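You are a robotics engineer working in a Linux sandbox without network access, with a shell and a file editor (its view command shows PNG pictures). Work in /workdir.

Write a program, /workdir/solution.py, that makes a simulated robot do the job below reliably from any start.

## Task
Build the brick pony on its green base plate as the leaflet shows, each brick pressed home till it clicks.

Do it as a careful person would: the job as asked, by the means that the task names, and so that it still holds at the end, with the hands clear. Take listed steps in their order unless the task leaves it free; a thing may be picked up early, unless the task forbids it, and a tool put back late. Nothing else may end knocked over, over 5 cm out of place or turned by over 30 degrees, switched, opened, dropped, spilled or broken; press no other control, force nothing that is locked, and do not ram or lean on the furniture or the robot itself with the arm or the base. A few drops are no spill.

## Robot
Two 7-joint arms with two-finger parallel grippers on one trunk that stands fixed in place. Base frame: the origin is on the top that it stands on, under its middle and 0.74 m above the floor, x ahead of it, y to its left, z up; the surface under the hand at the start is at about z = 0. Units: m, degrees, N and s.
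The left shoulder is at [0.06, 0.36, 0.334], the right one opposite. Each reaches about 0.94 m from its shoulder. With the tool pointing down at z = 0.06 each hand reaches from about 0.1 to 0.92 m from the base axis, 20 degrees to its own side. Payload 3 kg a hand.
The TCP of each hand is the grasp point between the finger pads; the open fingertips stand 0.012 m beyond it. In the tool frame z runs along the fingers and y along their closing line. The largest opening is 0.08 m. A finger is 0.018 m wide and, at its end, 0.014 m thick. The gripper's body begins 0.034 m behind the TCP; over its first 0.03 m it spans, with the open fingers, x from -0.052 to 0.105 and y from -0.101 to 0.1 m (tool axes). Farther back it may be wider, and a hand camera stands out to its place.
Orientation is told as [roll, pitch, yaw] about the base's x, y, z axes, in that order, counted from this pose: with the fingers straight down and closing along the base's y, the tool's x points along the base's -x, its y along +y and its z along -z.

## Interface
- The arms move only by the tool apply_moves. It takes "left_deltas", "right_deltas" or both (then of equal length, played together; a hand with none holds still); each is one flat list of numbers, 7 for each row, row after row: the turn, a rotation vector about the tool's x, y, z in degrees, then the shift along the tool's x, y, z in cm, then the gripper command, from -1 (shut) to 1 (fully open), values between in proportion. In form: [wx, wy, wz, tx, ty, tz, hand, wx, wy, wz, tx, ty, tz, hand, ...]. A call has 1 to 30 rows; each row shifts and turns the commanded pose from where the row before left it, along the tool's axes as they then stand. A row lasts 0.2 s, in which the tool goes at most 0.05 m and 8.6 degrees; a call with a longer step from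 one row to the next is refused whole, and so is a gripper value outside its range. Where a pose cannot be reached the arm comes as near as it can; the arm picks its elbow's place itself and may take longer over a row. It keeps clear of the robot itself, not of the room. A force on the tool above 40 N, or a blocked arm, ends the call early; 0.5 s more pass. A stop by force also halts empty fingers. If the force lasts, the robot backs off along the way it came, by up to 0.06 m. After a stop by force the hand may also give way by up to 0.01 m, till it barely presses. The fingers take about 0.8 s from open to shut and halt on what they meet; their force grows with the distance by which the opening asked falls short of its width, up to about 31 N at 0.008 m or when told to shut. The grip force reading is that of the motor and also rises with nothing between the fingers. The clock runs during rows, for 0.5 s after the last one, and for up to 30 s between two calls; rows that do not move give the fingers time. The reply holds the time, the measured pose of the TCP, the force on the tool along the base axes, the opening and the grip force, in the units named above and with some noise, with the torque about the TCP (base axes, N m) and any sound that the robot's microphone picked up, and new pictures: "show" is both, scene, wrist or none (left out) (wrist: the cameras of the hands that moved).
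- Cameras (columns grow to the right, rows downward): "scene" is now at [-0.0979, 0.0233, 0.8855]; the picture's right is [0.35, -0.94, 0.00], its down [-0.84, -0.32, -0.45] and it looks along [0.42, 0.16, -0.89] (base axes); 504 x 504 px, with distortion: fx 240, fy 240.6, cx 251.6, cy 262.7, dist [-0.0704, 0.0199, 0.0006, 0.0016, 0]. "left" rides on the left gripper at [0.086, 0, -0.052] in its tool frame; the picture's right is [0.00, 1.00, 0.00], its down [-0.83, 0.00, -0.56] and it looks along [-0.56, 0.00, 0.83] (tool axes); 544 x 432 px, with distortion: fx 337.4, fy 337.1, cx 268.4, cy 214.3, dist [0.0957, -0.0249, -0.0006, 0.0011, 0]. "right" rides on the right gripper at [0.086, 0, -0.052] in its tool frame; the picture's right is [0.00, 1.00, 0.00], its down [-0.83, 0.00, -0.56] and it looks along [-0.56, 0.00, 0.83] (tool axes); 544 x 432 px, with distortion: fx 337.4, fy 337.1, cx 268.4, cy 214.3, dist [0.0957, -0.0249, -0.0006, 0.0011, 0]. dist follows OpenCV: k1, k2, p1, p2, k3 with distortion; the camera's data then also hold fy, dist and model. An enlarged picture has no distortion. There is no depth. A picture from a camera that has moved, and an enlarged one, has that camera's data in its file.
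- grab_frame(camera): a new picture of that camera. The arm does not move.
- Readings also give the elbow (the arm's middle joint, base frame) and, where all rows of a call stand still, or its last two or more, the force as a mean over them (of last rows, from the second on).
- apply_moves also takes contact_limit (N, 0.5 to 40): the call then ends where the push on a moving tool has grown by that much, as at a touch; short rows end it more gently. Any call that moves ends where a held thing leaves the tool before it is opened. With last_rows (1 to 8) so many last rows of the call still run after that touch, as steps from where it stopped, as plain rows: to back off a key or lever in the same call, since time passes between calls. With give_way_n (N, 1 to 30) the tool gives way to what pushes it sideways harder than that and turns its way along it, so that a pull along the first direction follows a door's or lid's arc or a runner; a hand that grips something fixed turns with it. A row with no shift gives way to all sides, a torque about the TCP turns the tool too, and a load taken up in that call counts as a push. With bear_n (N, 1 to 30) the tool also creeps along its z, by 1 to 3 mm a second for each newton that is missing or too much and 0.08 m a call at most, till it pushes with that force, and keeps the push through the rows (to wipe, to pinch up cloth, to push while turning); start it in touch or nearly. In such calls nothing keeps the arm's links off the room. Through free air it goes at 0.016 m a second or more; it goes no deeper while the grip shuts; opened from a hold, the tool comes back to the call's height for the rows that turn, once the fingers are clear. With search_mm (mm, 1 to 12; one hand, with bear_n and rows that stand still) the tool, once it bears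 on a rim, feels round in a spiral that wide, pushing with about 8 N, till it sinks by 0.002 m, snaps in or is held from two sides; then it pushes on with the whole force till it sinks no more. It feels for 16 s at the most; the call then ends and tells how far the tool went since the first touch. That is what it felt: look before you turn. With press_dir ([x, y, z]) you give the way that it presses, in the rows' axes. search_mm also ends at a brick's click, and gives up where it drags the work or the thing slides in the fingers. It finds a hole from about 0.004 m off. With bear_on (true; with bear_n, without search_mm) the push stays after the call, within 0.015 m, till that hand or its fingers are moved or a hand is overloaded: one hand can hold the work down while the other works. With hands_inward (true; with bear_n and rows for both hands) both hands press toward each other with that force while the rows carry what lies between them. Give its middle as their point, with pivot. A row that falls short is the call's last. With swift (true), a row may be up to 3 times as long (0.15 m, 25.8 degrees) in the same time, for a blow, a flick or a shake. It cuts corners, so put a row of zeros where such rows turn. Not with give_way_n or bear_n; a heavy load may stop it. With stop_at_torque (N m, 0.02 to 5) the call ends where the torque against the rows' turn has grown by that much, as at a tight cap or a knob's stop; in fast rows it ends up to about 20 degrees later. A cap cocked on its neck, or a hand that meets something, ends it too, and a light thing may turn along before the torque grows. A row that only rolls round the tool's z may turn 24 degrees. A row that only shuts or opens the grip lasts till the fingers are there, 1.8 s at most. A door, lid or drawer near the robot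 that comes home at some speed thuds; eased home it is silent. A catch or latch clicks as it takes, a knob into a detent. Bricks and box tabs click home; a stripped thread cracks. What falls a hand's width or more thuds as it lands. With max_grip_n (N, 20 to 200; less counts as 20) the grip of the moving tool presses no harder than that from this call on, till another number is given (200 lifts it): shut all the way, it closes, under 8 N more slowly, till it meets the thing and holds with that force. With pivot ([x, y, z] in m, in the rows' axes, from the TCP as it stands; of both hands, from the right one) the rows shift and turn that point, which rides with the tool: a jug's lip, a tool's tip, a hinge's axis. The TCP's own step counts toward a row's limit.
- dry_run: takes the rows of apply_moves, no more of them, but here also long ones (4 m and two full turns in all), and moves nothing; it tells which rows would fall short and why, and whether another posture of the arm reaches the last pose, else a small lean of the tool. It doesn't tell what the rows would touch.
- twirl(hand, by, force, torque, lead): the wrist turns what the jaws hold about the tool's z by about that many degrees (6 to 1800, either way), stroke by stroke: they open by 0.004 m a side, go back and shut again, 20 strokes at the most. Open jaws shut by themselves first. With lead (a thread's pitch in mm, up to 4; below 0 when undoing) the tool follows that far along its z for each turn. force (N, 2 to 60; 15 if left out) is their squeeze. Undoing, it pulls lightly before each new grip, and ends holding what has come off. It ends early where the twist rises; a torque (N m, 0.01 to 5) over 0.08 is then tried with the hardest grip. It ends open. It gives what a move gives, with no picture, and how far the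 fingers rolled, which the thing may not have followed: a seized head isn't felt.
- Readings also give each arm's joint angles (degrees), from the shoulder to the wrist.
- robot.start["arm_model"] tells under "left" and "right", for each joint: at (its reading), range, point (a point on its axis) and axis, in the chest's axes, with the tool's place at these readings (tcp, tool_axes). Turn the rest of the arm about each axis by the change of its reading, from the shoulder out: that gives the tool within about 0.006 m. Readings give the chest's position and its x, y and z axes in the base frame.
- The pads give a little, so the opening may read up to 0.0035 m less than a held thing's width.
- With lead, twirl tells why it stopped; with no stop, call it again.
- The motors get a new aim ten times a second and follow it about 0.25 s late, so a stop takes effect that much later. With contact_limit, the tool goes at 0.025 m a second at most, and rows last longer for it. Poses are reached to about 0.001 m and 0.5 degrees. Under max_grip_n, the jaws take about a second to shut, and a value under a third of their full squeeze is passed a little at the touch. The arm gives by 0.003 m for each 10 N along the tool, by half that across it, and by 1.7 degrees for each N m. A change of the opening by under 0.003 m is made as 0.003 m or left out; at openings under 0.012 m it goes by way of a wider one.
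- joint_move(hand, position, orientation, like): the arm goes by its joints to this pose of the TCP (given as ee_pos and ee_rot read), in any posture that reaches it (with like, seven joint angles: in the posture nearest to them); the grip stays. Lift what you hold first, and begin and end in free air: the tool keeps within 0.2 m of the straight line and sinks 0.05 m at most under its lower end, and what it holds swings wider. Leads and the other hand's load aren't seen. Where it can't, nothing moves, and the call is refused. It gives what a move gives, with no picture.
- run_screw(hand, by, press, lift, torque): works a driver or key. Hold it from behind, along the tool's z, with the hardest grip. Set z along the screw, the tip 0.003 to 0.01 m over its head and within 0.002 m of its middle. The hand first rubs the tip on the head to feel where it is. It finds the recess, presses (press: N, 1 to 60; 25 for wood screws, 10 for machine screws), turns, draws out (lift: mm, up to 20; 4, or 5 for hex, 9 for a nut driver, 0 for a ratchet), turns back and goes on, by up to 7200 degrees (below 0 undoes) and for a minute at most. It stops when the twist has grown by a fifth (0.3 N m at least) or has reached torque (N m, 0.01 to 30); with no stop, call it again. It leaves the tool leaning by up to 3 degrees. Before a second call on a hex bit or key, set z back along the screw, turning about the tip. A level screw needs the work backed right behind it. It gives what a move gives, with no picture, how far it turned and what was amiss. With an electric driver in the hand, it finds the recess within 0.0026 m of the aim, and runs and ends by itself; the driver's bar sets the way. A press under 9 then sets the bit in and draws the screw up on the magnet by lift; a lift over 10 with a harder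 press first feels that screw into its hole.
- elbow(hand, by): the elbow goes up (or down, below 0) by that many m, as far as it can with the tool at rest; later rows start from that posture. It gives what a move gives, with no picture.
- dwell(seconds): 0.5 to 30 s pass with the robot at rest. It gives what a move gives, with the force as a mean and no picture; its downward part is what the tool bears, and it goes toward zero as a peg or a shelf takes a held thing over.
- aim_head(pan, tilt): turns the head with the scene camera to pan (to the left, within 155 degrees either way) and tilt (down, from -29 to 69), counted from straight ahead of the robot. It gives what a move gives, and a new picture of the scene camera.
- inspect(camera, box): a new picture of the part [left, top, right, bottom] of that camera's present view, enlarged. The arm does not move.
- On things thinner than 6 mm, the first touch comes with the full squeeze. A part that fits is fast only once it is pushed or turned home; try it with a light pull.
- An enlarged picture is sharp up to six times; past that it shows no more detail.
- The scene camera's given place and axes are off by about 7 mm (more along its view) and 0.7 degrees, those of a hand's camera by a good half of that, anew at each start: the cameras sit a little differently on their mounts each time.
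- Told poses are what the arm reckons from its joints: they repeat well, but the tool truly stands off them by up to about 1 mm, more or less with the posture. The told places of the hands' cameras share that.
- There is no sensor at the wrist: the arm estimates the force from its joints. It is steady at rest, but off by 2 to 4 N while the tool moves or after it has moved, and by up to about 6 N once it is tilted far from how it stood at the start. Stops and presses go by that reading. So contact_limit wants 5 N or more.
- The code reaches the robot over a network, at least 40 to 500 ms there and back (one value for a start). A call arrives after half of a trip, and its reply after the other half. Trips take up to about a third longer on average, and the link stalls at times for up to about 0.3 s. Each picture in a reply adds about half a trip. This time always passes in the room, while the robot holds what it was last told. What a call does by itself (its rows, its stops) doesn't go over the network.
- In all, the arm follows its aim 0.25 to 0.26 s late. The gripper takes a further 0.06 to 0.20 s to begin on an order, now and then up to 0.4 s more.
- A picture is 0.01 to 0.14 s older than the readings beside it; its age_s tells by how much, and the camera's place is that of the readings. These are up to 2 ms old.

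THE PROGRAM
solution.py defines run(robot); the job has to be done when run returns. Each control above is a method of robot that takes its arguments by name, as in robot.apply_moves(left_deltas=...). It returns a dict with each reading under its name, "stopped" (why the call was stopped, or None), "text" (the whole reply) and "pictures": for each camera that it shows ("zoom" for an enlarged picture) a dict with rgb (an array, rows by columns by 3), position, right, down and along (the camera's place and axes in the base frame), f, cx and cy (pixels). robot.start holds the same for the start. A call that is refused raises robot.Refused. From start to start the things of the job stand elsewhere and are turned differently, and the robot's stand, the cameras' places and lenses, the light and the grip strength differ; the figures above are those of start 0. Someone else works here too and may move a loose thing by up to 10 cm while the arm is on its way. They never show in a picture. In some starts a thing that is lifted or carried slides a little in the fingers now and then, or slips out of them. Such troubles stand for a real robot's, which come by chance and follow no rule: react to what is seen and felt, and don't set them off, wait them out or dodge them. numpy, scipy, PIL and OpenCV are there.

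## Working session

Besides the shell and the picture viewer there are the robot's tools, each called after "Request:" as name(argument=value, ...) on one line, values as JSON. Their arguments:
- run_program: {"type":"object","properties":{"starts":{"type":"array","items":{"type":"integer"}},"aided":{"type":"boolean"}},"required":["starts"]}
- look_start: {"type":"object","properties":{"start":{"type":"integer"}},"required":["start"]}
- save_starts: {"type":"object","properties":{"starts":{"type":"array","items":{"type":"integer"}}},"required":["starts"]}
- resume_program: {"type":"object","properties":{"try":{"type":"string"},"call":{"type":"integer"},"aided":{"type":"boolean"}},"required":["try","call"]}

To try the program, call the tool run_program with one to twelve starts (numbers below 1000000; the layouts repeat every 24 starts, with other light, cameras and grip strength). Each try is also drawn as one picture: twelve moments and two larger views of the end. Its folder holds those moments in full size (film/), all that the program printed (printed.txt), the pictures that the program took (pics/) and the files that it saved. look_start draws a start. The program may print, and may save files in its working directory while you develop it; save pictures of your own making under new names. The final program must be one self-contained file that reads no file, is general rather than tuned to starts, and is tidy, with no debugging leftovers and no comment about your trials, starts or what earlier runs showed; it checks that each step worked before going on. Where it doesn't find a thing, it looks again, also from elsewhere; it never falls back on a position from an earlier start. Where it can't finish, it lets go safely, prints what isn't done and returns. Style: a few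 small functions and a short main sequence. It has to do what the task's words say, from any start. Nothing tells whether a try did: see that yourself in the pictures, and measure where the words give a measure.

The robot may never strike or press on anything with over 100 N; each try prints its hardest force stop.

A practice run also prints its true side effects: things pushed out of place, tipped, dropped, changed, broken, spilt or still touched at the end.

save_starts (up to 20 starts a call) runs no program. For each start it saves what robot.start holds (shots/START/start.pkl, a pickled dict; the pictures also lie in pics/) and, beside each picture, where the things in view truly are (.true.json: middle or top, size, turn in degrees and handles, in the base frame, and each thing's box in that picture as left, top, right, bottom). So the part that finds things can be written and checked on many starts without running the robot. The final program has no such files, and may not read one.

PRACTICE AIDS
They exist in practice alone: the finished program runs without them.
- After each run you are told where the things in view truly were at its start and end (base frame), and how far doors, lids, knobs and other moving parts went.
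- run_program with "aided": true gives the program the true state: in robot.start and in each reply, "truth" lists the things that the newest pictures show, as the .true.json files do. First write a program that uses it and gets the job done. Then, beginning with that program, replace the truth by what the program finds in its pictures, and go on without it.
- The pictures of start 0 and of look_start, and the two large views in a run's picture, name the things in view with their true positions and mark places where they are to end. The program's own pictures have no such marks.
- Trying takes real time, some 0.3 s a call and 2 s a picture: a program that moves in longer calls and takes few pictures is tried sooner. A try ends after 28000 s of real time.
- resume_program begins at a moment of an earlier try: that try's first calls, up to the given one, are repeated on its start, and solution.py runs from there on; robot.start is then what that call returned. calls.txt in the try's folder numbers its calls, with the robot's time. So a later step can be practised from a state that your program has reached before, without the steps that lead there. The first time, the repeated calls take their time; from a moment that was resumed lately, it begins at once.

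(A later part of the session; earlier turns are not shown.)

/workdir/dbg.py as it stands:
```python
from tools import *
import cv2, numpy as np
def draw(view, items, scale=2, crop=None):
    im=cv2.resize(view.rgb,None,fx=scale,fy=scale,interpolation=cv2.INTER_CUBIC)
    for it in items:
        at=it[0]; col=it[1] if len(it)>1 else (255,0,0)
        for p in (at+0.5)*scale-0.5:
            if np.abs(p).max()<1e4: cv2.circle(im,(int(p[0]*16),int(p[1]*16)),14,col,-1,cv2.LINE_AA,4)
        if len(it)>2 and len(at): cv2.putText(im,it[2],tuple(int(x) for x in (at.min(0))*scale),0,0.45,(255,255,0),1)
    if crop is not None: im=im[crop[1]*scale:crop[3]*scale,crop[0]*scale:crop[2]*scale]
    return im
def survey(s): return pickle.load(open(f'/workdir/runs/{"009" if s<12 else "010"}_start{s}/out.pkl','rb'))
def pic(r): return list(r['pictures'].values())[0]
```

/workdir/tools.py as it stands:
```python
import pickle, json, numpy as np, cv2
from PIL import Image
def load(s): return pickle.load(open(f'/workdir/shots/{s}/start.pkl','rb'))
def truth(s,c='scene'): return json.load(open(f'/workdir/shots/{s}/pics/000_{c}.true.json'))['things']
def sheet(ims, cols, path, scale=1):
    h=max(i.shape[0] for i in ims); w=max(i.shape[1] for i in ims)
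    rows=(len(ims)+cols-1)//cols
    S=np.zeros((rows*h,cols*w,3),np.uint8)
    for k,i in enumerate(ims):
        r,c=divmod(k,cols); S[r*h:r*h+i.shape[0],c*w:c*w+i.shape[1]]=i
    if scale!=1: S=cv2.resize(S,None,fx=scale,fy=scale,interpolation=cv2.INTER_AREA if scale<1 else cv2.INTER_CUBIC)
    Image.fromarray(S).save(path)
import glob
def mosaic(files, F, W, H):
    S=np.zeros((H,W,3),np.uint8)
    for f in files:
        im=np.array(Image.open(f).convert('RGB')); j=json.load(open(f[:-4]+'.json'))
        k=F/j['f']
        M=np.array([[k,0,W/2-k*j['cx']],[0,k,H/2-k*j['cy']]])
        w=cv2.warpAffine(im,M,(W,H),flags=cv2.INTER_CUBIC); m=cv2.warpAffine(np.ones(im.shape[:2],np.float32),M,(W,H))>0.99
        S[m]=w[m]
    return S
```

View /workdir/start0/pics/000_scene.png

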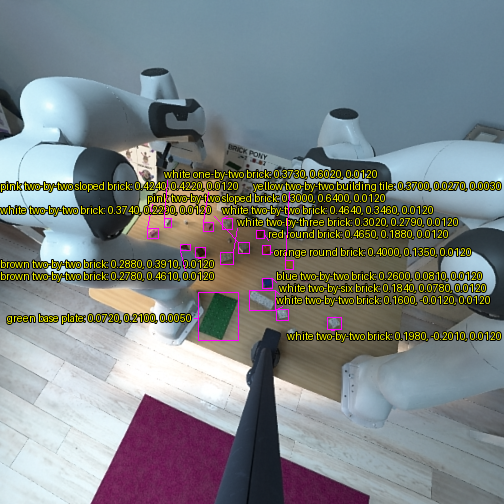

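View /workdir/v/leaf1.png

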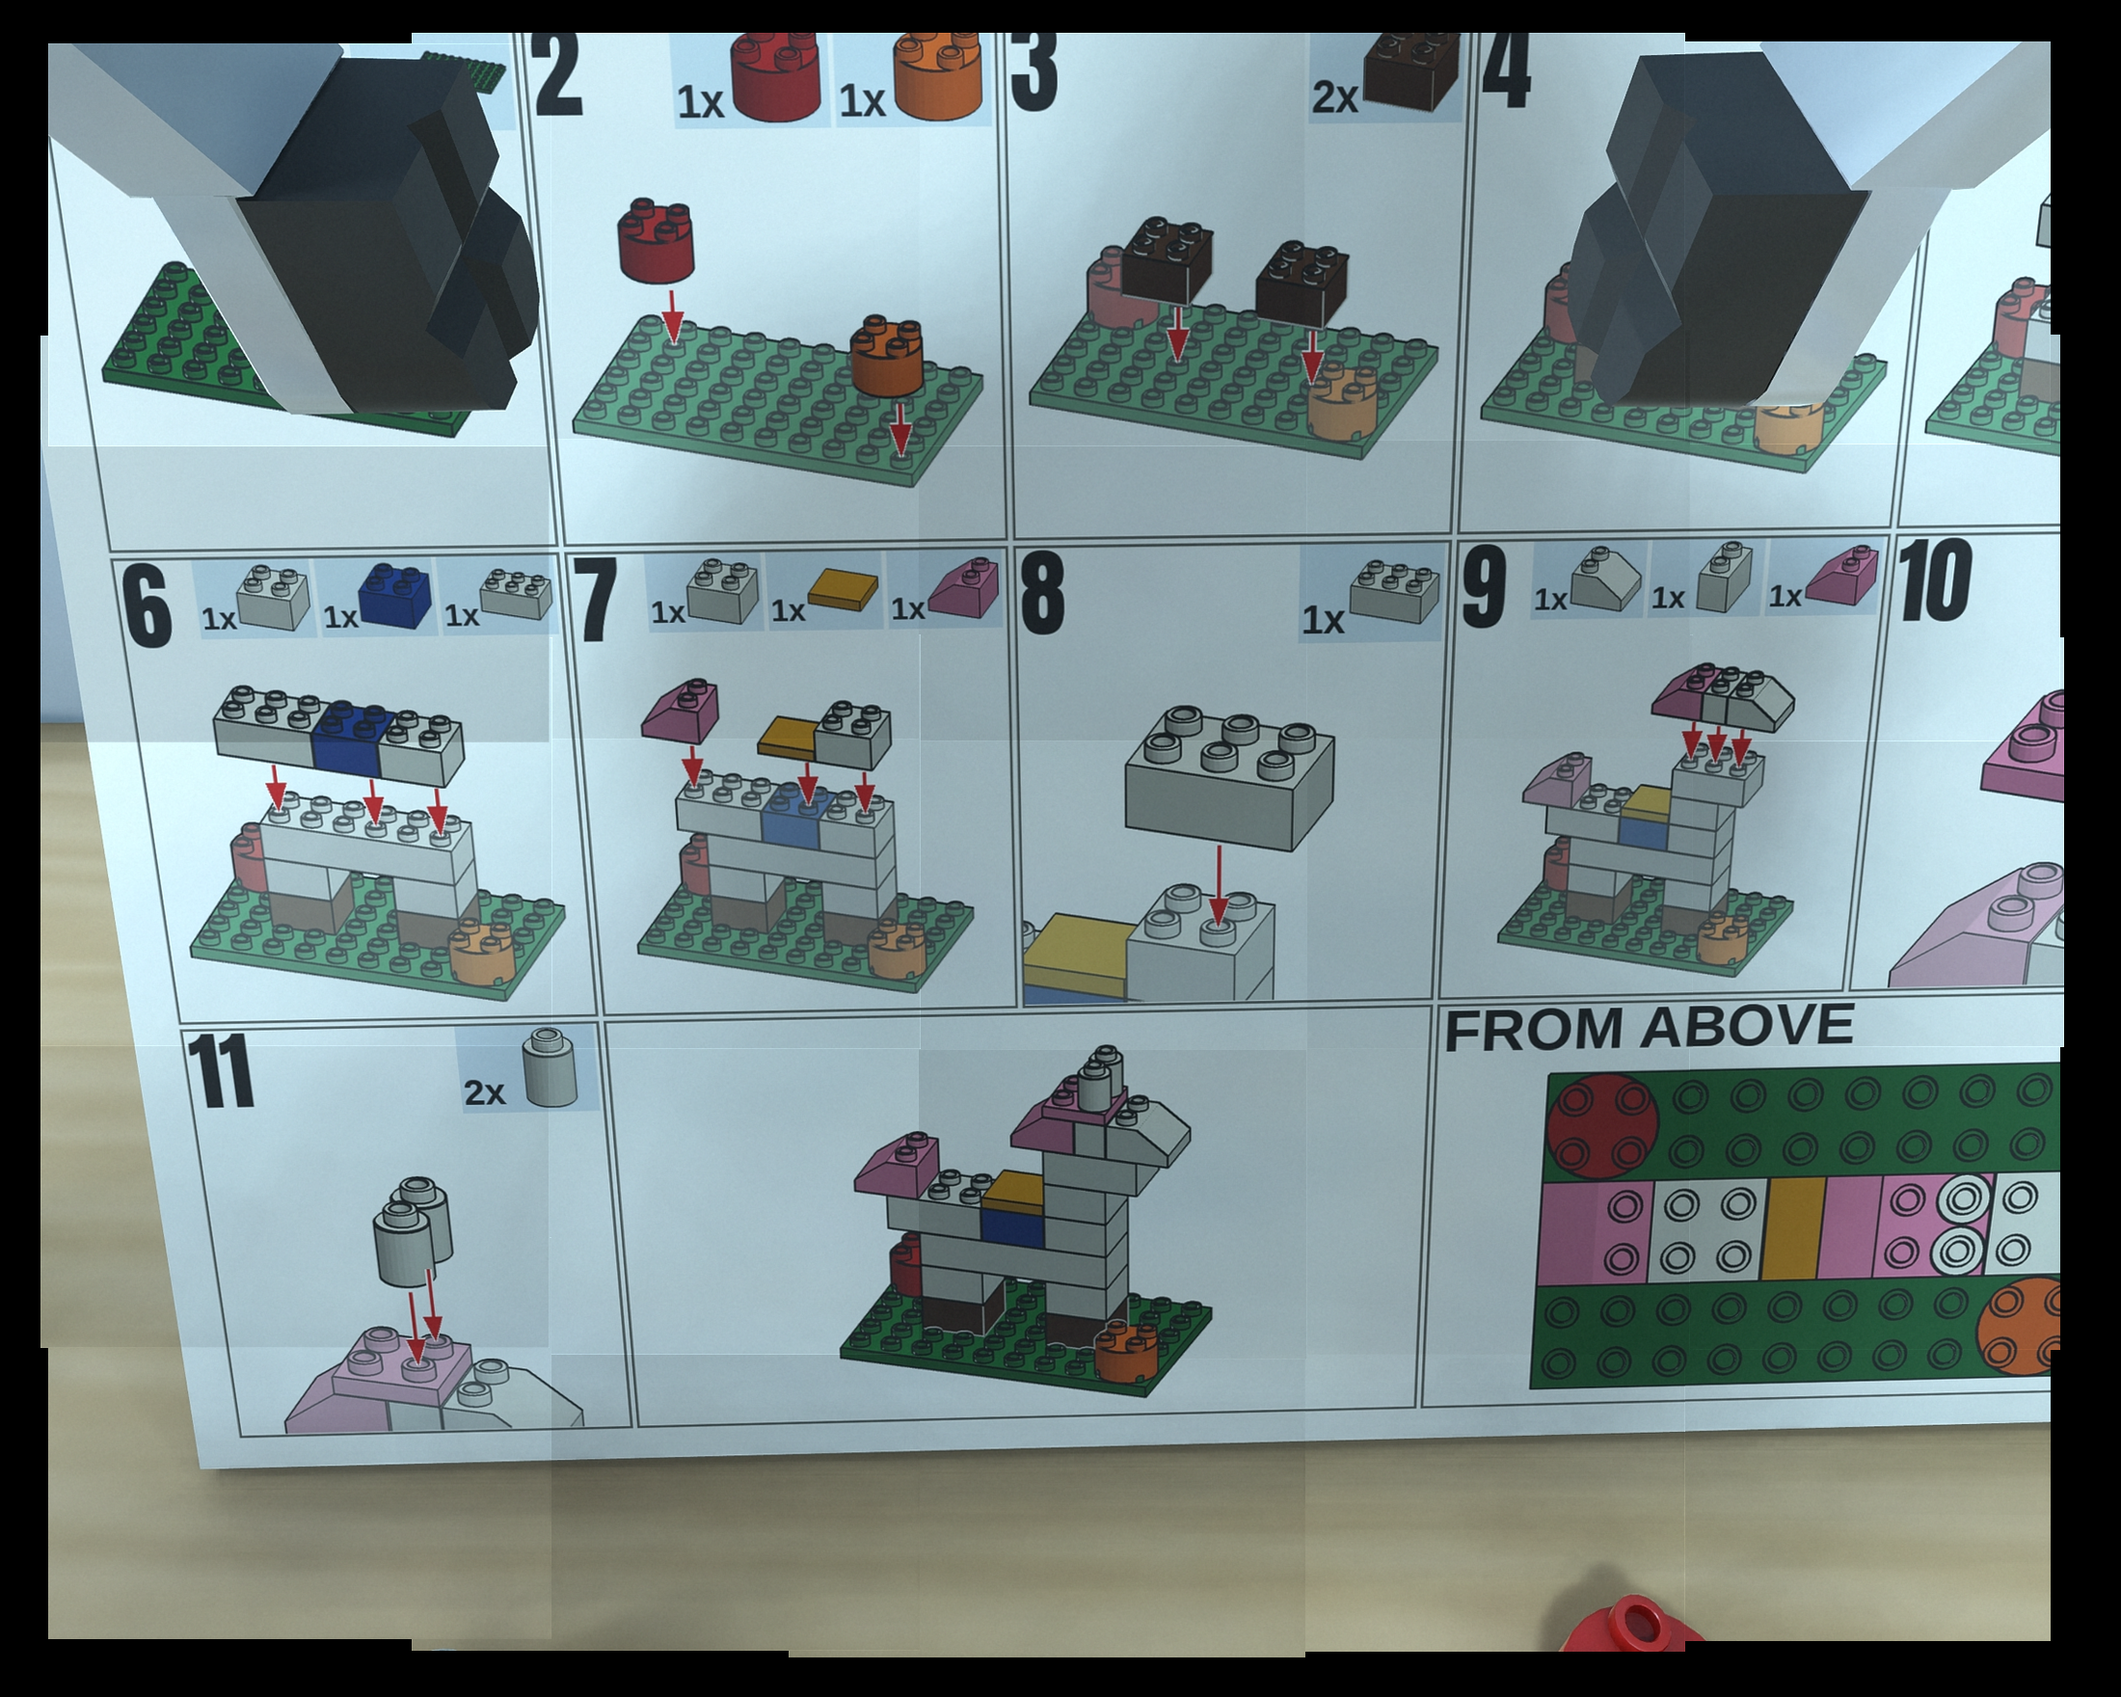

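```bash
cd /workdir && python3 -c "
from tools import *
from dbg import *
import json
for s in (0,1): 
    print(json.dumps(json.load(open(f'shots/{s}/pics/000_scene.true.json')))[:2500])
st=load(0); print(st.keys()); print(st['arm_model']['left'])
o=survey(7); sheet([cv2.resize(pic(r)['rgb'],(544,432)) for r in o[1:]]+[o[0]['pictures']['scene']['rgb'][:432]],4,'v/a.png',0.9)
"; cat solution.py | tail -40
```

```text
{"time_s": 0.0, "things": [{"name": "green base plate", "centre": [0.072, 0.21, 0.005], "size": [0.16, 0.096, 0.011], "yaw": 1.0, "tilt": 0, "foot_top_z": [0.0, 0.011], "box": [198, 292, 238, 340]}, {"name": "orange round brick", "centre": [0.4, 0.135, 0.012], "size": [0.032, 0.032, 0.023], "yaw": -102.0, "tilt": 0, "foot_top_z": [0.0, 0.023], "box": [262, 245, 270, 254]}, {"name": "red round brick", "centre": [0.465, 0.188, 0.012], "size": [0.032, 0.032, 0.023], "yaw": -171.0, "tilt": 0, "foot_top_z": [0.0, 0.023], "box": [256, 230, 264, 238]}, {"name": "brown two-by-two brick", "centre": [0.288, 0.391, 0.012], "size": [0.032, 0.032, 0.023], "yaw": -32.0, "tilt": 0, "foot_top_z": [0.0, 0.023], "box": [195, 247, 205, 257]}, {"name": "brown two-by-two brick", "centre": [0.278, 0.461, 0.012], "size": [0.032, 0.032, 0.023], "yaw": -43.0, "tilt": 0, "foot_top_z": [0.0, 0.023], "box": [180, 244, 190, 250]}, {"name": "white two-by-two brick", "centre": [0.16, -0.012, 0.012], "size": [0.032, 0.032, 0.023], "yaw": 124.0, "tilt": 0, "foot_top_z": [0.0, 0.023], "box": [276, 309, 288, 320]}, {"name": "white two-by-two brick", "centre": [0.198, -0.201, 0.012], "size": [0.032, 0.032, 0.023], "yaw": 48.0, "tilt": 0, "foot_top_z": [0.0, 0.023], "box": [327, 317, 341, 329]}, {"name": "white two-by-six brick", "centre": [0.184, 0.078, 0.012], "size": [0.096, 0.032, 0.023],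 "yaw": 80.0, "tilt": 0, "foot_top_z": [0.0, 0.023], "box": [249, 290, 275, 310]}, {"name": "white two-by-three brick", "centre": [0.302, 0.279, 0.012], "size": [0.048, 0.032, 0.023], "yaw": 128.0, "tilt": 0, "foot_top_z": [0.0, 0.023], "box": [220, 252, 233, 264]}, {"name": "blue two-by-two brick", "centre": [0.26, 0.081, 0.012], "size": [0.032, 0.032, 0.023], "yaw": -58.0, "tilt": 0, "foot_top_z": [0.0, 0.023], "box": [262, 278, 272, 288]}, {"name": "white two-by-two brick", "centre": [0.464, 0.346, 0.012], "size": [0.032, 0.032, 0.023], "yaw": -8.0, "tilt": 0, "foot_top_z": [0.0, 0.023], "box": [222, 218, 232, 229]}, {"name": "pink two-by-two sloped brick", "centre": [0.3, 0.64, 0.012], "size": [0.032, 0.032, 0.023], "yaw": 67.0, "tilt": 0, "foot_top_z": [0.0, 0.023], "box": [147, 228, 158, 238]}, {"name": "yellow two-by-two building tile", "centre": [0.37, 0.027, 0.003], "size": [0.032, 0.032, 0.006], "yaw": -171.0, "tilt": 0, "foot_top_z": [0.0, 0.006], "box": [285, 260, 293, 269]}, {"name": "white two-by-two brick", "centre": [0.374, 0.229, 0.012], "size": [0.032, 0.032, 0.023], "yaw": 58.0, "tilt":
{"time_s": 0.0, "things": [{"name": "green base plate", "centre": [0.304, 0.082, 0.005], "size": [0.16, 0.096, 0.011], "yaw": 78.0, "tilt": 0, "foot_top_z": [0.0, 0.011], "box": [220, 247, 264, 279]}, {"name": "red round brick", "centre": [0.427, -0.011, 0.012], "size": [0.032, 0.032, 0.023], "yaw": -46.0, "tilt": 0, "foot_top_z": [0.0, 0.023], "box": [263, 232, 271, 241]}, {"name": "brown two-by-two brick", "centre": [0.115, 0.131, 0.012], "size": [0.032, 0.032, 0.023], "yaw": 125.0, "tilt": 0, "foot_top_z": [0.0, 0.023], "box": [218, 300, 229, 313]}, {"name": "brown two-by-two brick", "centre": [0.367, 0.257, 0.012], "size": [0.032, 0.032, 0.023], "yaw": 109.0, "tilt":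 0, "foot_top_z": [0.0, 0.023], "box": [198, 240, 207, 249]}, {"name": "white two-by-two brick", "centre": [0.226, -0.065, 0.012], "size": [0.032, 0.032, 0.023], "yaw": -22.0, "tilt": 0, "foot_top_z": [0.0, 0.023], "box": [272, 277, 283, 289]}, {"name": "white two-by-two brick", "centre": [0.392, -0.07, 0.012], "size": [0.032, 0.032, 0.023], "yaw": -147.0, "tilt": 0, "foot_top_z": [0.0, 0.023], "box": [276, 240, 286, 251]}, {"name": "white two-by-six brick", "centre": [0.188, -0.213, 0.012], "size": [0.096, 0.032, 0.023], "yaw": 134.0, "tilt": 0, "foot_top_z": [0.0, 0.023], "box": [304, 285, 328, 307]}, {"name": "white two-by-three brick", "centre": [0.177, 0.222, 0.012], "size": [0.048, 0.032, 0.023], "yaw": -5.0, "tilt": 0, "foot_top_z": [0.0, 0.023], "box": [197, 281, 208, 296]}, {"name": "blue two-by-two brick", "centre": [0.316, -0.091, 0.012], "size": [0.032, 0.032, 0.023], "yaw": 92.0, "tilt": 0, "foot_top_z": [0.0, 0.023], "box": [281, 258, 289, 267]}, {"name": "white two-by-two brick", "centre": [0.488, 0.474, 0.012], "size": [0.032, 0.032, 0.023], "yaw": -16.0, "tilt": 0, "foot_top_z": [0.0, 0.023], "box": [155, 212, 166, 222]}, {"name": "pink two-by-two sloped brick", "centre": [0.173, 0.292, 0.012], "size": [0.032, 0.032, 0.023], "yaw": -25.0, "tilt": 0, "foot_top_z": [0.0, 0.023], "box": [178, 282, 191, 294]}, {"name": "yellow two-by-two building tile", "centre": [0.422, -0.29, 0.003], "size": [0.032, 0.032, 0.006], "yaw": 141.0, "tilt": 0, "foot_top_z": [0.0, 0.006], "box": [327, 240, 337, 249]}, {"name": "white two-by-two brick", "centre": [0.284, 0.375, 0.012], "size": [0.032, 0.032, 0.023], "yaw": -35.0, "tilt": 0, "foot_top_z": [0.0, 0.023], "box": [164, 255, 177, 266]}, {"name": "white two-by-three brick", "centre": [0.497, 0.381, 0.012], "size": [0.048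, 0.032, 0.023], "y
dict_keys(['stopped', 'text', 't', 'left_ee_pos', 'left_ee_rot', 'left_force', 'left_ft_torque', 'left_finger_gap', 'left_grasp_force', 'left_joint angles', 'left_elbow', 'right_ee_pos', 'right_ee_rot', 'right_force', 'right_ft_torque', 'right_finger_gap', 'right_grasp_force', 'right_joint angles', 'right_elbow', 'chest position', 'chest axes', 'head pan, tilt', 'pictures', 'arm_model'])
{'at': [-17.8, -20.99, -0.39, 143.79, -0.18, 57.17, -18.05], 'range': [[-164.0, 164.0], [-99.0, 99.0], [-164.0, 164.0], [6.0, 174.0], [-164.0, 164.0], [-33.0, 179.0], [-209.0, 119.0]], 'point': [[0.06, 0.36, 0.0], [0.06, 0.36, 0.0], [-0.0478, 0.3254, 0.2951], [0.0254, 0.3495, 0.3246], [0.3746, 0.4637, 0.186], [0.3746, 0.4637, 0.186], [0.4584, 0.491, 0.079]], 'axis': [[0.0, 0.0, -1.0], [-0.3056, 0.9521, 0.0], [0.3411, 0.1095, -0.9336], [-0.3117, 0.9502, -0.0024], [-0.7991, -0.2607, 0.5417], [-0.3101, 0.9507, 0.0002], [-0.0004, -0.0003, 1.0]], 'slides': [False, False, False, False, False, False, False], 'tcp': [0.4584, 0.491, -0.021], 'tool_axes': [[-1.0, -0.0001, -0.0004], [-0.0001, 1.0, 0.0003], [0.0004, 0.0003, -1.0]]}
def tool(L):
    T=np.eye(4); T[:3,:3]=L.R; T[:3,3]=L.p; return T
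def mm(T): return np.r_[T[:3,3]*1000,Rotation.from_matrix(T[:3,:3]).as_euler('xyz',degrees=True)]
def track(v,m,T,slack,block=()):
    T=fit(v,visible(v,m,T,block),T,slack,(8,6,4,3)); mv=visible(v,m,T,block); T=fit(v,mv,T,slack); return T,v.evidence(*v.edges(mv,T)).mean()
def pick(L,m,x,y,yaw,tyaw,z=0.018,op=0.4):
    L.go([L.cp[0],L.cp[1],0.2]); L.go([x,y,0.2],rpy(0,0,tyaw),grip=op); L.go([x,y,0.05]); v=look(L)
    T,e=track(v,m,pose((x,y,0),yaw),np.array([1,1,1e-3,1e-7,1e-7,1])); print('piece',mm(T),e)
    L.go([T[0,3],T[1,3],z+T[2,3]],rpy(0,0,tyaw+yaw_of(T)-yaw),step=0.015,still=1); L.go(L.cp,grip=-1); L.err('grip'); G=inv(tool(L))@T
    L.go(L.cp+[0,0,0.18]); return G
def hover(L,m,G,plate,P,S,off=(0,0,0)):
    H=P@S@pose((0,0,0.025))@inv(G)
    L.go([H[0,3],H[1,3],L.cp[2]],rpy(0,0,yaw_of(H@D4))); L.go(H[:3,3]); v=look(L); t=tool(L)
    B,e=track(v,m,t@G,np.array([3e-3,1e-3,1e-3,.02,.02,.02])); print('held',mm(inv(t@G)@B),e); G=inv(t)@B
    P,e=track(v,plate,P,np.array([1,1,1e-2,1e-2,1e-2,1]),moved(m,B).solids); print('plate',mm(P),e)
    goal=P@S@pose((off[0]/1000,off[1]/1000,0.006),off[2])@inv(G)
    L.go(goal[:3,3],rpy(0,0,yaw_of(goal@D4)),step=0.005,still=1)
    for i in range(3):
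        d=goal[:3,3]-L.p
        if norm(d[:2])<0.0002: break
        L.go(L.cp+d*[.8,.8,0],still=1)
    return G,P
def rel(L,G,P,S,tag=''):
    r=L.r; print(tag,mm(inv(P@S)@tool(L)@G),'F',r['left_force'],r['stopped'],[l for l in r['text'].split('\n') if not l.startswith(('t:','left_','right_','chest','head','left joints'))])
def run(robot):
    L=Arm(robot,'left')
    robot.joint_move(hand='right',position=[0.25,-0.72,0.40],orientation=[0,0,-30])
    plate=shape_model(Shape('box',10,6,FLAT)); b=shape_model(Shape('box',2,2,BRICK)); P=pose((.3046,.0818,0),78.0)
    tests=[((0.226,-0.065,-22),-22,(4,0,0),(0,0,0)),((0.392,-0.07,-147),-57,(1,0,0),(1.0,0,0)),((0.316,-0.091,92),2,(-2,0,0),(0,1.6,0)),((0.367,0.257,109),19,(1,0,1),(-1.5,1.5,0)),((0.284,0.375,-35),-35,(1,0,2),(0.8,0.5,2))]
    out=[]
    for (x,y,yaw),ty,(c,rw,lv),off in tests:
        print('---',off)
        G=pick(L,b,x,y,ty,ty); S=pose((c*PITCH,rw*PITCH,FLAT+lv*BRICK),180)
        G,P=hover(L,b,G,plate,P,S,off); rel(L,G,P,S,'above'); out.append(robot.inspect(camera='left',box=[120,190,424,432])); t=L.r['t']
        r=L.go(L.cp,still=2,bear_n=25,search_mm=3); rel(L,G,P,S,'%.1fs'%(r['t']-t)); L.cp,L.cR=L.p.copy(),L.R.copy()
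        if lv==2:
            L.go(L.cp+[-0.06,0.04,0.005],step=0.01); L.go(L.cp,rpy(0,0,30)); L.go(L.cp-[0,0,0.005],step=0.003)
        L.go(L.cp,grip=0.2,still=3); rel(L,G,P,S,'open')
        L.go(L.cp+[0,0,0.04]); v=look(L); out.append(L.r); B,e=track(v,b,P@S,FREE); P,e2=track(v,plate,P,FREE,moved(b,B).solids); print('after',mm(inv(P@S)@B),e,mm(P))
    pickle.dump(out,open('out.pkl','wb')); print('.'*1500)
```

View /workdir/v/a.png

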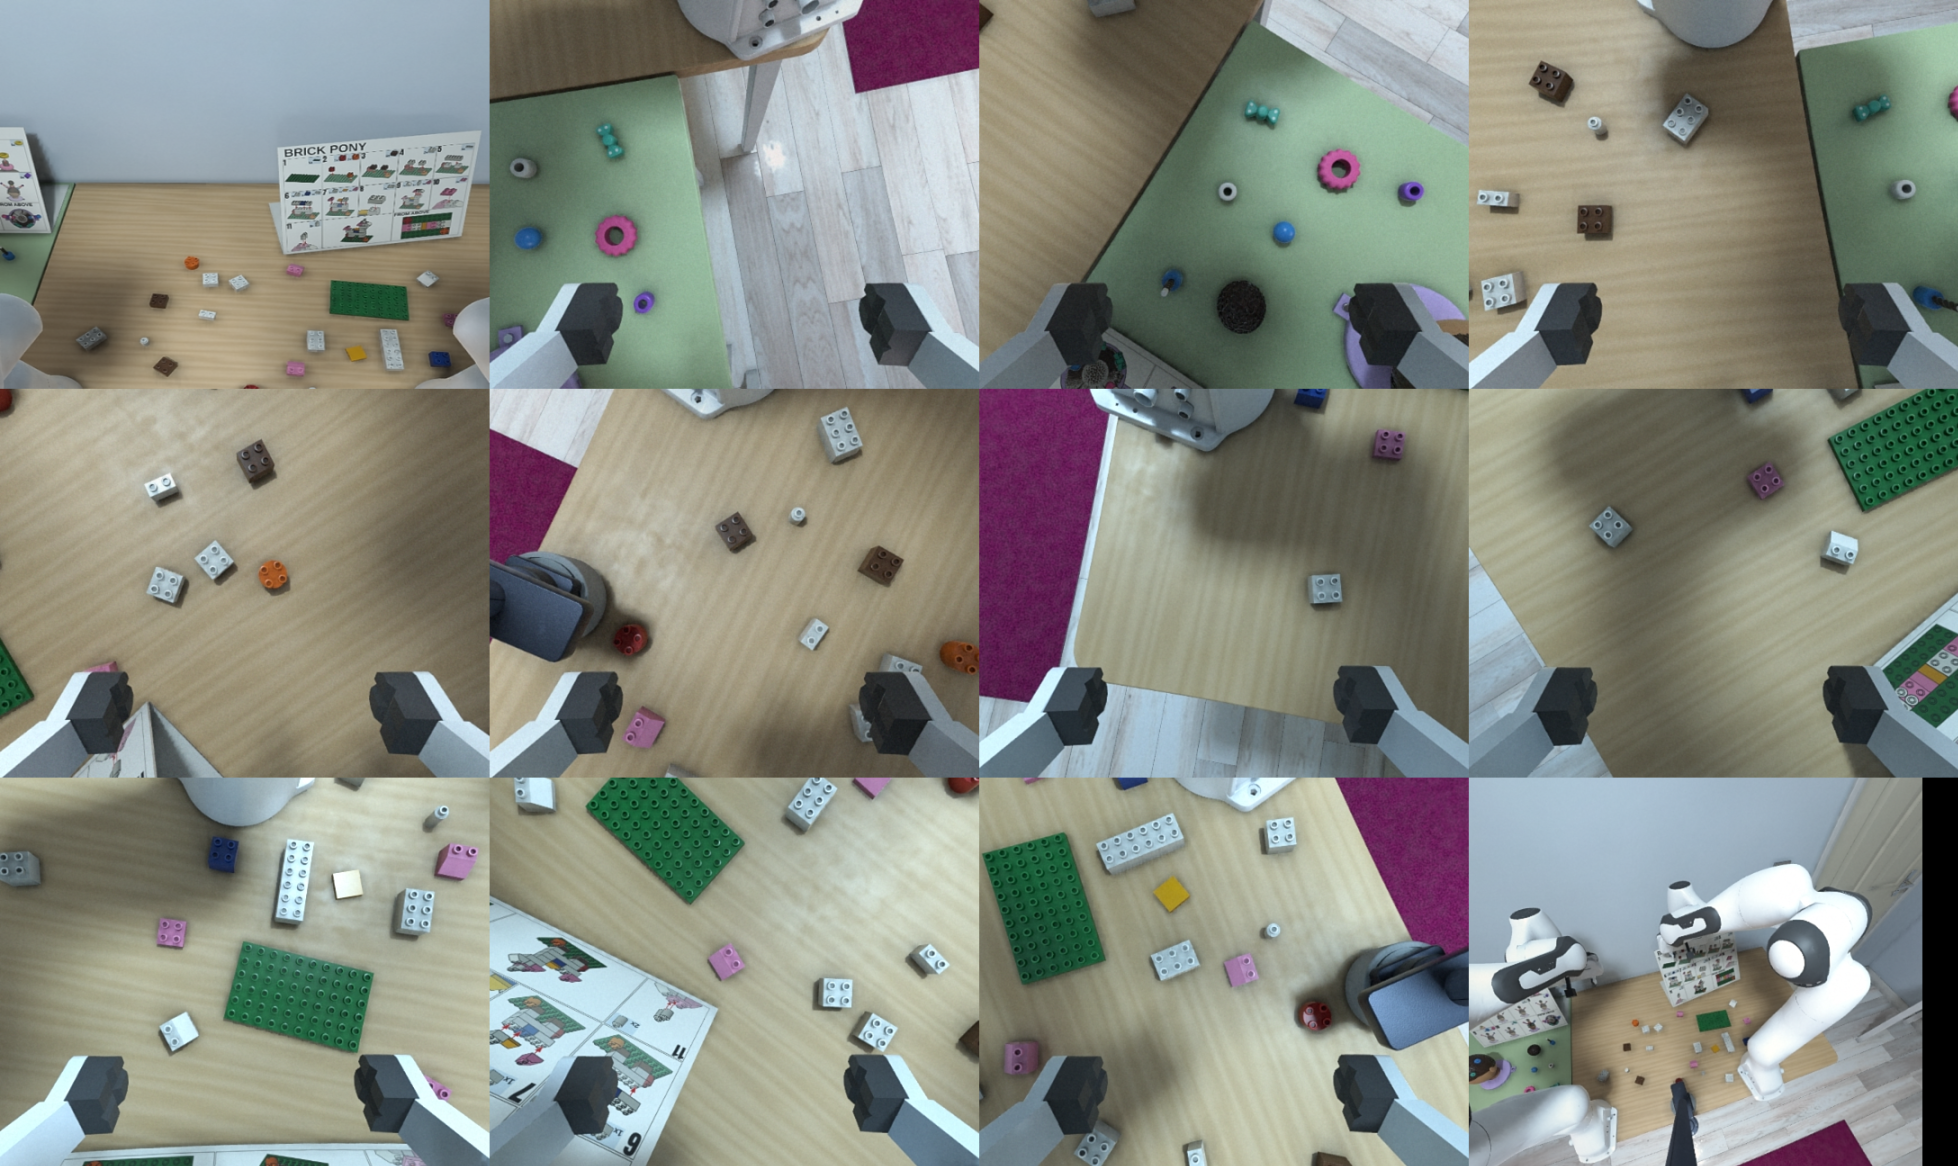

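```bash
cd /workdir && cat runs/012_start1/printed.txt | head -60; cat runs/011_start1/printed.txt | head -70; ls runs/011_start1 runs/011_start1/film
```

```text
--- (0, 0, 0)
piece [226.48 -63.65  -0.3   -0.     0.   -21.6 ] 0.0025857092660812593
grip t 14.4 dp mm [-0.48 -0.05 -0.4 ] dR [-0.19  0.07 -0.2 ] F [0.6, 2.3, 0.9] gap 0.0 29.4 None
held [ 0.91  0.37 -0.14 -0.89 -1.6   0.54] -0.04520669876139959
plate [304.07  81.56  -0.34   0.07   0.01  77.85] 0.7542837227679178
above [ 0.57 -0.44  5.72 -0.72 -1.58 -0.21] F [1.6, 2.5, -0.1] None []
18.3s [ 3.16  0.   -1.07 -0.42 -1.59 -0.52] F [3.9, 2.7, 4.6] None ['the left tool went since the first touch: [0.0001, -0.0028, 0.0]']
open [ 3.08 -0.18 -0.98 -0.62 -1.58 -0.51] F [1.3, 3.2, 1.0] None []
after [-2.78  1.11  2.51  0.64 -0.11 -1.18] 0.1183713283544321 [304.09  81.06  -0.61   0.06   0.07  78.69]
--- (1.0, 0, 0)
piece [392.27 -70.27  -0.19   0.     0.   -56.77] 0.8449205540248197
grip t 61.6 dp mm [-0.07  0.87 -2.81] dR [-0.17  0.25  0.57] F [1.6, 3.9, 0.9] gap 0.031 37.2 None
held [-0.54  0.3   0.43 -0.13  0.65  0.27] 0.7900778163368098
plate [304.02  80.56  -0.71   0.36   0.66  78.98] 0.12467622836734178
above [0.85 0.75 5.03 0.23 1.31 0.43] F [2.3, 2.4, 5.8] None []
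17.4s [ 4.02  0.8   5.39  0.42  1.32 -0.47] F [2.5, 2.0, 5.4] None ['the left tool went since the first touch: [-0.0007, -0.0032, 0.0]']
open [ 3.88  0.95  5.39  0.32  1.32 -0.37] F [1.1, 2.6, 0.3] None []
after [-0.32 -1.52  0.46 -2.44  2.07 -2.31] 0.15158563813356232 [304.05  79.94  -1.63   1.5    1.25  79.4 ]
--- (0, 1.6, 0)
piece [316.26 -90.61  -0.94  -0.     0.     1.9 ] 0.8979834351442317
grip t 107.5 dp mm [ 2.74  1.11 -2.46] dR [-0.1  0.1  0.9] F [1.3, 3.1, -0.6] gap 0.031 38.0 None
held [-1.2   0.93  1.13  0.11  0.49  1.24] 0.8128157871246587
plate [303.97  79.6   -2.18   2.58   2.4   79.2 ] -0.008600211551849965
above [-0.64  2.38  5.07  2.64  2.53  1.15] F [3.0, 2.4, 3.9] None []
17.8s [2.2  2.44 4.79 3.1  3.07 0.28] F [2.8, 3.8, 6.2] None ['the left tool went since the first touch: [-0.0008, -0.0029, -0.0001]']
open [2.13 2.36 4.78 2.91 2.97 0.37] F [1.1, 3.0, 0.9] None []
after [ 1.32 -0.53 -0.35 -2.36 -3.05 -0.35] 0.17632492575875486 [303.81  79.88  -1.32   3.49   0.93  79.43]
--- (-1.5, 1.5, 0)
piece [367.77 257.75  -0.76   0.    -0.    18.69] 0.8426466366802886
grip t 154.7 dp mm [-3.87  1.85 -3.44] dR [-0.13  0.38  0.71] F [1.3, 3.4, 0.5] gap 0.0311 38.1 None
held [-0.41  0.07  0.34 -0.98  1.3  -0.47] 0.32526283907467357
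plate [303.13  79.06  -1.86   3.67   1.09  79.56] 0.2041100099577623
above [-1.6   1.78 10.22  2.32  1.65  0.67] F [-4.8, 3.0, 21.5] None []
17.5s [-0.87  4.14 10.25  2.3   1.78  0.17] F [3.1, 5.7, 7.4] None ['the left tool went since the first touch: [0.0023, -0.0013, 0.0]']
open [-0.96  4.03 10.14  2.3   1.78  0.07] F [1.9, 3.1, -0.9] None []
after [-0.83  0.21 -0.73  2.71  0.3   2.79] 0.11218703181860627 [303.33  78.32  -1.85   4.7    0.84  79.21]
--- (0.8, 0.5, 2)
piece [284.59 376.09   0.01   0.     0.   -38.57] 0.7415107198012018
grip t 202.1 dp mm [   8.11 -102.39  178.09] dR [ -0.28   0.16 -18.83] F [2.7, 2.1, 0.2] gap 0.0 26.1 None
held [-0.31  0.03 -0.   -0.01 -0.01 -0.  ] 0.09282105617129649
Traceback (most recent call last):
  File "solution.py", line 268, in run
    G,P=hover(L,b,G,plate,P,S,off); rel(L,G,P,S,'above'); out.append(robot.inspect(camera='left',box=[120,190,424,432])); t=L.r['t']
        ~~~~~^^^^^^^^^^^^^^^^^^^^^
  File "solution.py", line 249, in hover
    P,e=track(v,plate,P,np.array([1,1,1e-2,1e-2,1e-2,1]),moved(m,B).solids); print('plate',mm(P),e)
        ~~~~~^^^^^^^^^^^^^^^^^^^^^^^^^^^^^^^^^^^^^^^^^^^^^^^^^^^^^^^^^^^^^^
  File "solution.py", line 239, in track
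    T=fit(v,visible(v,m,T,block),T,slack,(8,6,4,3)); mv=visible(v,m,T,block); T=fit(v,mv,T,slack); return T,v.evidence(*v.edges(mv,T)).mean()
                                                                                                            ~~~~~~~~~~^^^^^^^^^^^^^^^^
  File "solution.py", line 183, in evidence
    return (sample(self.field, at) * np.c_[nx * nx - ny * ny, 2 * nx * ny]).sum(-1)
            ~~~~~~^^^^^^^^^^^^^^^^
  File "solution.py", line 188, in sample
    flat = pixels.reshape(-1, pixels.shape[-2], 2)
ValueError: cannot reshape array of size 0 into shape (0,2)
--- (0, 0, 0)
piece [225.5  -64.46  -0.13   0.    -0.   -22.32] 0.8433441391623481
grip t 14.3 dp mm [-0.1   0.56  0.13] dR [-0.13 -0.05  0.02] F [1.3, 3.4, 0.3] gap 0.031 37.4 None
held [-0.22  0.21  0.33 -0.19  0.33 -0.14] 0.7062088591827055
plate [304.34  81.67   0.02   0.07   0.43  77.84] 0.46074715031521174
above [-0.33  0.19  5.67 -0.22  0.86  0.19] F [2.3, 4.0, 0.1] None []
 [-0.28  0.4   4.57 -0.22  0.86  0.19] F [1.3, 2.6, 0.5] None []
 [-0.38  0.38  3.77 -0.22  0.86  0.19] F [1.6, 3.1, 0.9] None []
 [-0.38  0.38  3.67 -0.22  0.86  0.09] F [1.2, 3.2, 2.8] None []
 [-0.39  0.39  3.27 -0.22  0.86  0.09] F [0.3, 3.7, 5.3] None []
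 [-0.41  0.48  3.17 -0.22  0.86  0.09] F [-0.7, 4.1, 9.1] None []
 [-0.41  0.48  3.07 -0.22  0.86  0.09] F [-0.9, 4.3, 9.8] None []
 [-0.48  0.27  1.27 -0.22  0.86  0.09] F [0.1, 3.9, 7.9] None []
 [-0.4   0.52  0.47 -0.12  0.76  0.09] F [1.5, 1.9, 7.3] None ['heard: click']
open [-0.25  0.15  0.47 -0.12  0.86 -0.01] F [1.2, 3.2, 1.0] None []
after [-0.72 -0.06  0.91 -0.11 -0.16  0.07] 0.8517523587057324 [304.93  81.5   -0.29   0.03   0.05  77.97]
--- (0.8, 0, 0)
piece [392.35 -70.14  -0.25  -0.    -0.   -56.81] 0.8579380985037993
grip t 51.9 dp mm [-0.55  0.14 -0.55] dR [0.03 0.14 0.11] F [3.0, 2.6, -0.1] gap 0.031 38.3 None
held [-0.06 -0.5   0.37 -0.11  0.33  0.15] 0.692136401622548
plate [304.98  81.72  -0.01   0.02   0.1   78.02] 0.5847248376185581
above [0.94 0.11 5.86 0.01 0.33 0.02] F [0.7, 2.7, 0.8] None []
 [0.82 0.19 4.56 0.01 0.33 0.02] F [0.8, 3.9, -0.7] None []
 [ 0.92  0.18  4.46 -0.09  0.33  0.02] F [0.5, 4.2, 3.1] None []
 [ 0.89  0.18  4.46 -0.09  0.43  0.02] F [0.1, 4.4, 6.3] None []
 [ 0.96  0.2   4.46 -0.09  0.53  0.02] F [-0.3, 5.5, 10.2] None []
 [1.03 0.25 4.46 0.01 0.63 0.12] F [-0.5, 5.4, 11.6] None []
 [1.13 0.27 4.46 0.01 0.63 0.02] F [-0.7, 5.9, 17.2] None []
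 [0.99 0.45 4.46 0.01 0.63 0.02] F [-2.2, 7.9, 21.4] None []
 [1.03 0.55 4.46 0.01 0.43 0.02] F [-2.2, 2.5, 23.7] None []
 [ 1.18  0.63  4.36  0.21  0.23 -0.08] F [-3.5, 6.7, 24.7] None []
 [ 1.19  0.75  4.36  0.31  0.13 -0.08] F [-1.7, 6.2, 26.7] None []
 [ 1.19  0.75  4.36  0.31  0.13 -0.08] F [-3.4, 9.2, 33.0] None []
 [ 1.32  0.8   4.36  0.41  0.03 -0.18] F [-2.7, 6.3, 37.3] None []
 [ 1.46  0.6   4.26  0.31  0.03 -0.18] F [2.1, 4.2, 1.3] stopped in row 2 (left hand): the force on the tool passed its limit at 47 N (the readings are from after the stop); the commanded pose is now the measured one ['stops so far: 1, the hardest at 47 N', 'stopped in row 2 (left hand): the force on the tool passed its limit at 47 N (the readings are from after the stop); the commanded pose is now the measured one']
open [ 1.44  0.7   4.26  0.31  0.03 -0.18] F [1.8, 2.7, -1.3] None ['stops so far: 1, the hardest at 47 N']
after [-4.51  0.1   5.19 -1.67  0.72 -0.63] 0.32991216843221705 [305.12  81.75  -0.08   0.03   0.02  78.  ]
--- (0, 1.5, 0)
piece [316.26 -90.41  -1.07  -0.    -0.     1.98] 0.902079942909497
grip t 96.1 dp mm [-0.86 -0.59 12.37] dR [-0.59 -0.22 -0.18] F [2.7, 3.4, 0.4] gap 0.0304 38.0 None
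held [-0.64 -0.68  0.69  0.09  0.7  -0.3 ] 0.797413027653974
plate [304.88  81.78  -0.04  -0.03  -0.04  77.98] 0.7586731406031452
above [-0.1   2.3  17.88  0.96  0.46 -0.08] F [2.3, 2.6, 0.1] None ['stops so far: 1, the hardest at 47 N']
 [ 0.02  2.22 16.98  0.96  0.46 -0.18] F [1.5, 1.9, -1.2] None ['stops so far: 1, the hardest at 47 N']
 [ 0.04  2.12 15.88  0.96  0.46 -0.18] F [1.2, 3.0, 0.3] None ['stops so far: 1, the hardest at 47 N']
 [ 0.04  2.12 14.98  0.96  0.46 -0.08] F [2.4, 2.0, 0.9] None ['stops so far: 1, the hardest at 47 N']
 [ 0.02  2.22 13.78  0.96  0.46 -0.08] F [3.5, 2.5, 0.2] None ['stops so far: 1, the hardest at 47 N']
 [-0.1   2.29 12.78  0.96  0.46 -0.08] F [1.7, 2.9, -0.4] None ['stops so far: 1, the hardest at 47 N']
 [ 0.1   2.33 11.58  0.96  0.46 -0.08] F [1.7, 2.3, 0.5] None ['stops so far: 1, the hardest at 47 N']
 [-0.22  2.37 10.78  0.96  0.46 -0.18] F [0.6, 2.4, -0.8] None ['stops so far: 1, the hardest at 47 N']
 [-0.06  2.09  9.68  0.96  0.46 -0.18] F [0.9, 2.5, -0.6] None ['stops so far: 1, the hardest at 47 N']
 [ 0.06  2.02  8.48  0.96  0.46 -0.18] F [0.7, 2.8, -1.0] None ['stops so far: 1, the hardest at 47 N']
 [-0.1   2.29  7.28  0.96  0.46 -0.08] F [1.5, 3.0, -0.6] None ['stops so far: 1, the hardest at 47 N']
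 [ 0.1   2.33  6.58  0.96  0.46 -0.18] F [2.1, 3.3, -1.5] None ['stops so far: 1, the hardest at 47 N']
 [ 0.04  2.11  5.28  0.96  0.46 -0.18] F [1.8, 2.4, 0.0] None ['stops so far: 1, the hardest at 47 N']
 [-0.17  2.17  4.18  0.96  0.46 -0.08] F [2.0, 2.7, -0.7] None ['stops so far: 1, the hardest at 47 N']
 [-0.19  2.21  3.88  0.86  0.46 -0.18] F [3.1, 3.2, 2.2] None ['stops so far: 1, the hardest at 47 N']
 [-0.19  2.21  3.88  0.86  0.46 -0.18] F [2.7, 3.7, 3.2] None ['stops so far: 1, the hardest at 47 N']
 [-0.26  2.26  3.88  0.76  0.56 -0.18] F [2.8, 4.8, 6.5] None ['stops so far: 1, the hardest at 47 N']
open [-0.29  2.25  3.88  0.96  0.46 -0.08] F [2.2, 2.5, -0.6] None ['stops so far: 1, the hardest at 47 N']
after [-1.73 -1.23  0.88 -2.79  2.22 -2.27] 0.17208327969226841 [304.88  81.8   -0.02  -0.01  -0.05  77.99]
--- (2.2, 0, 0)
piece [367.74 257.61  -1.05  -0.    -0.    18.72] 0.8823619505531479
grip t 147.2 dp mm [ 0.66 -0.71 10.65] dR [-0.41 -0.35 -0.12] F [1.1, 3.2, 1.0] gap 0.0304 37.8 None
held [-0.18 -1.07  0.63 -0.19  0.43 -0.31] 0.7971901969367635
plate [304.85  81.9    0.07  -0.04  -0.1   78.03] 0.6438614199408427
above [ 2.28  0.31 18.03  0.67  0.43  0.09] F [2.2, 1.9, 0.5] None ['stops so far: 1, the hardest at 47 N']
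 [ 2.28  0.31 16.73  0.67  0.43  0.09] F [2.5, 2.9, 0.6] None ['stops so far: 1, the hardest at 47 N']
 [ 2.24  0.51 15.93  0.67  0.43  0.09] F [2.1, 1.4, 1.0] None ['stops so far: 1, the hardest at 47 N']
 [ 2.28  0.31 14.73  0.67  0.43  0.09] F [1.1, 3.1, 0.7] None ['stops so far: 1, the hardest at 47 N']
runs/011_start1:
calls.txt
film
film.png
pics
printed.txt
solution.py

runs/011_start1/film:
00_0s.png
01_21s.png
02_33s.png
03_52s.png
04_63s.png
05_80s.png
06_92s.png
07_109s.png
08_121s.png
09_144s.png
10_163s.png
11_188s.png
```

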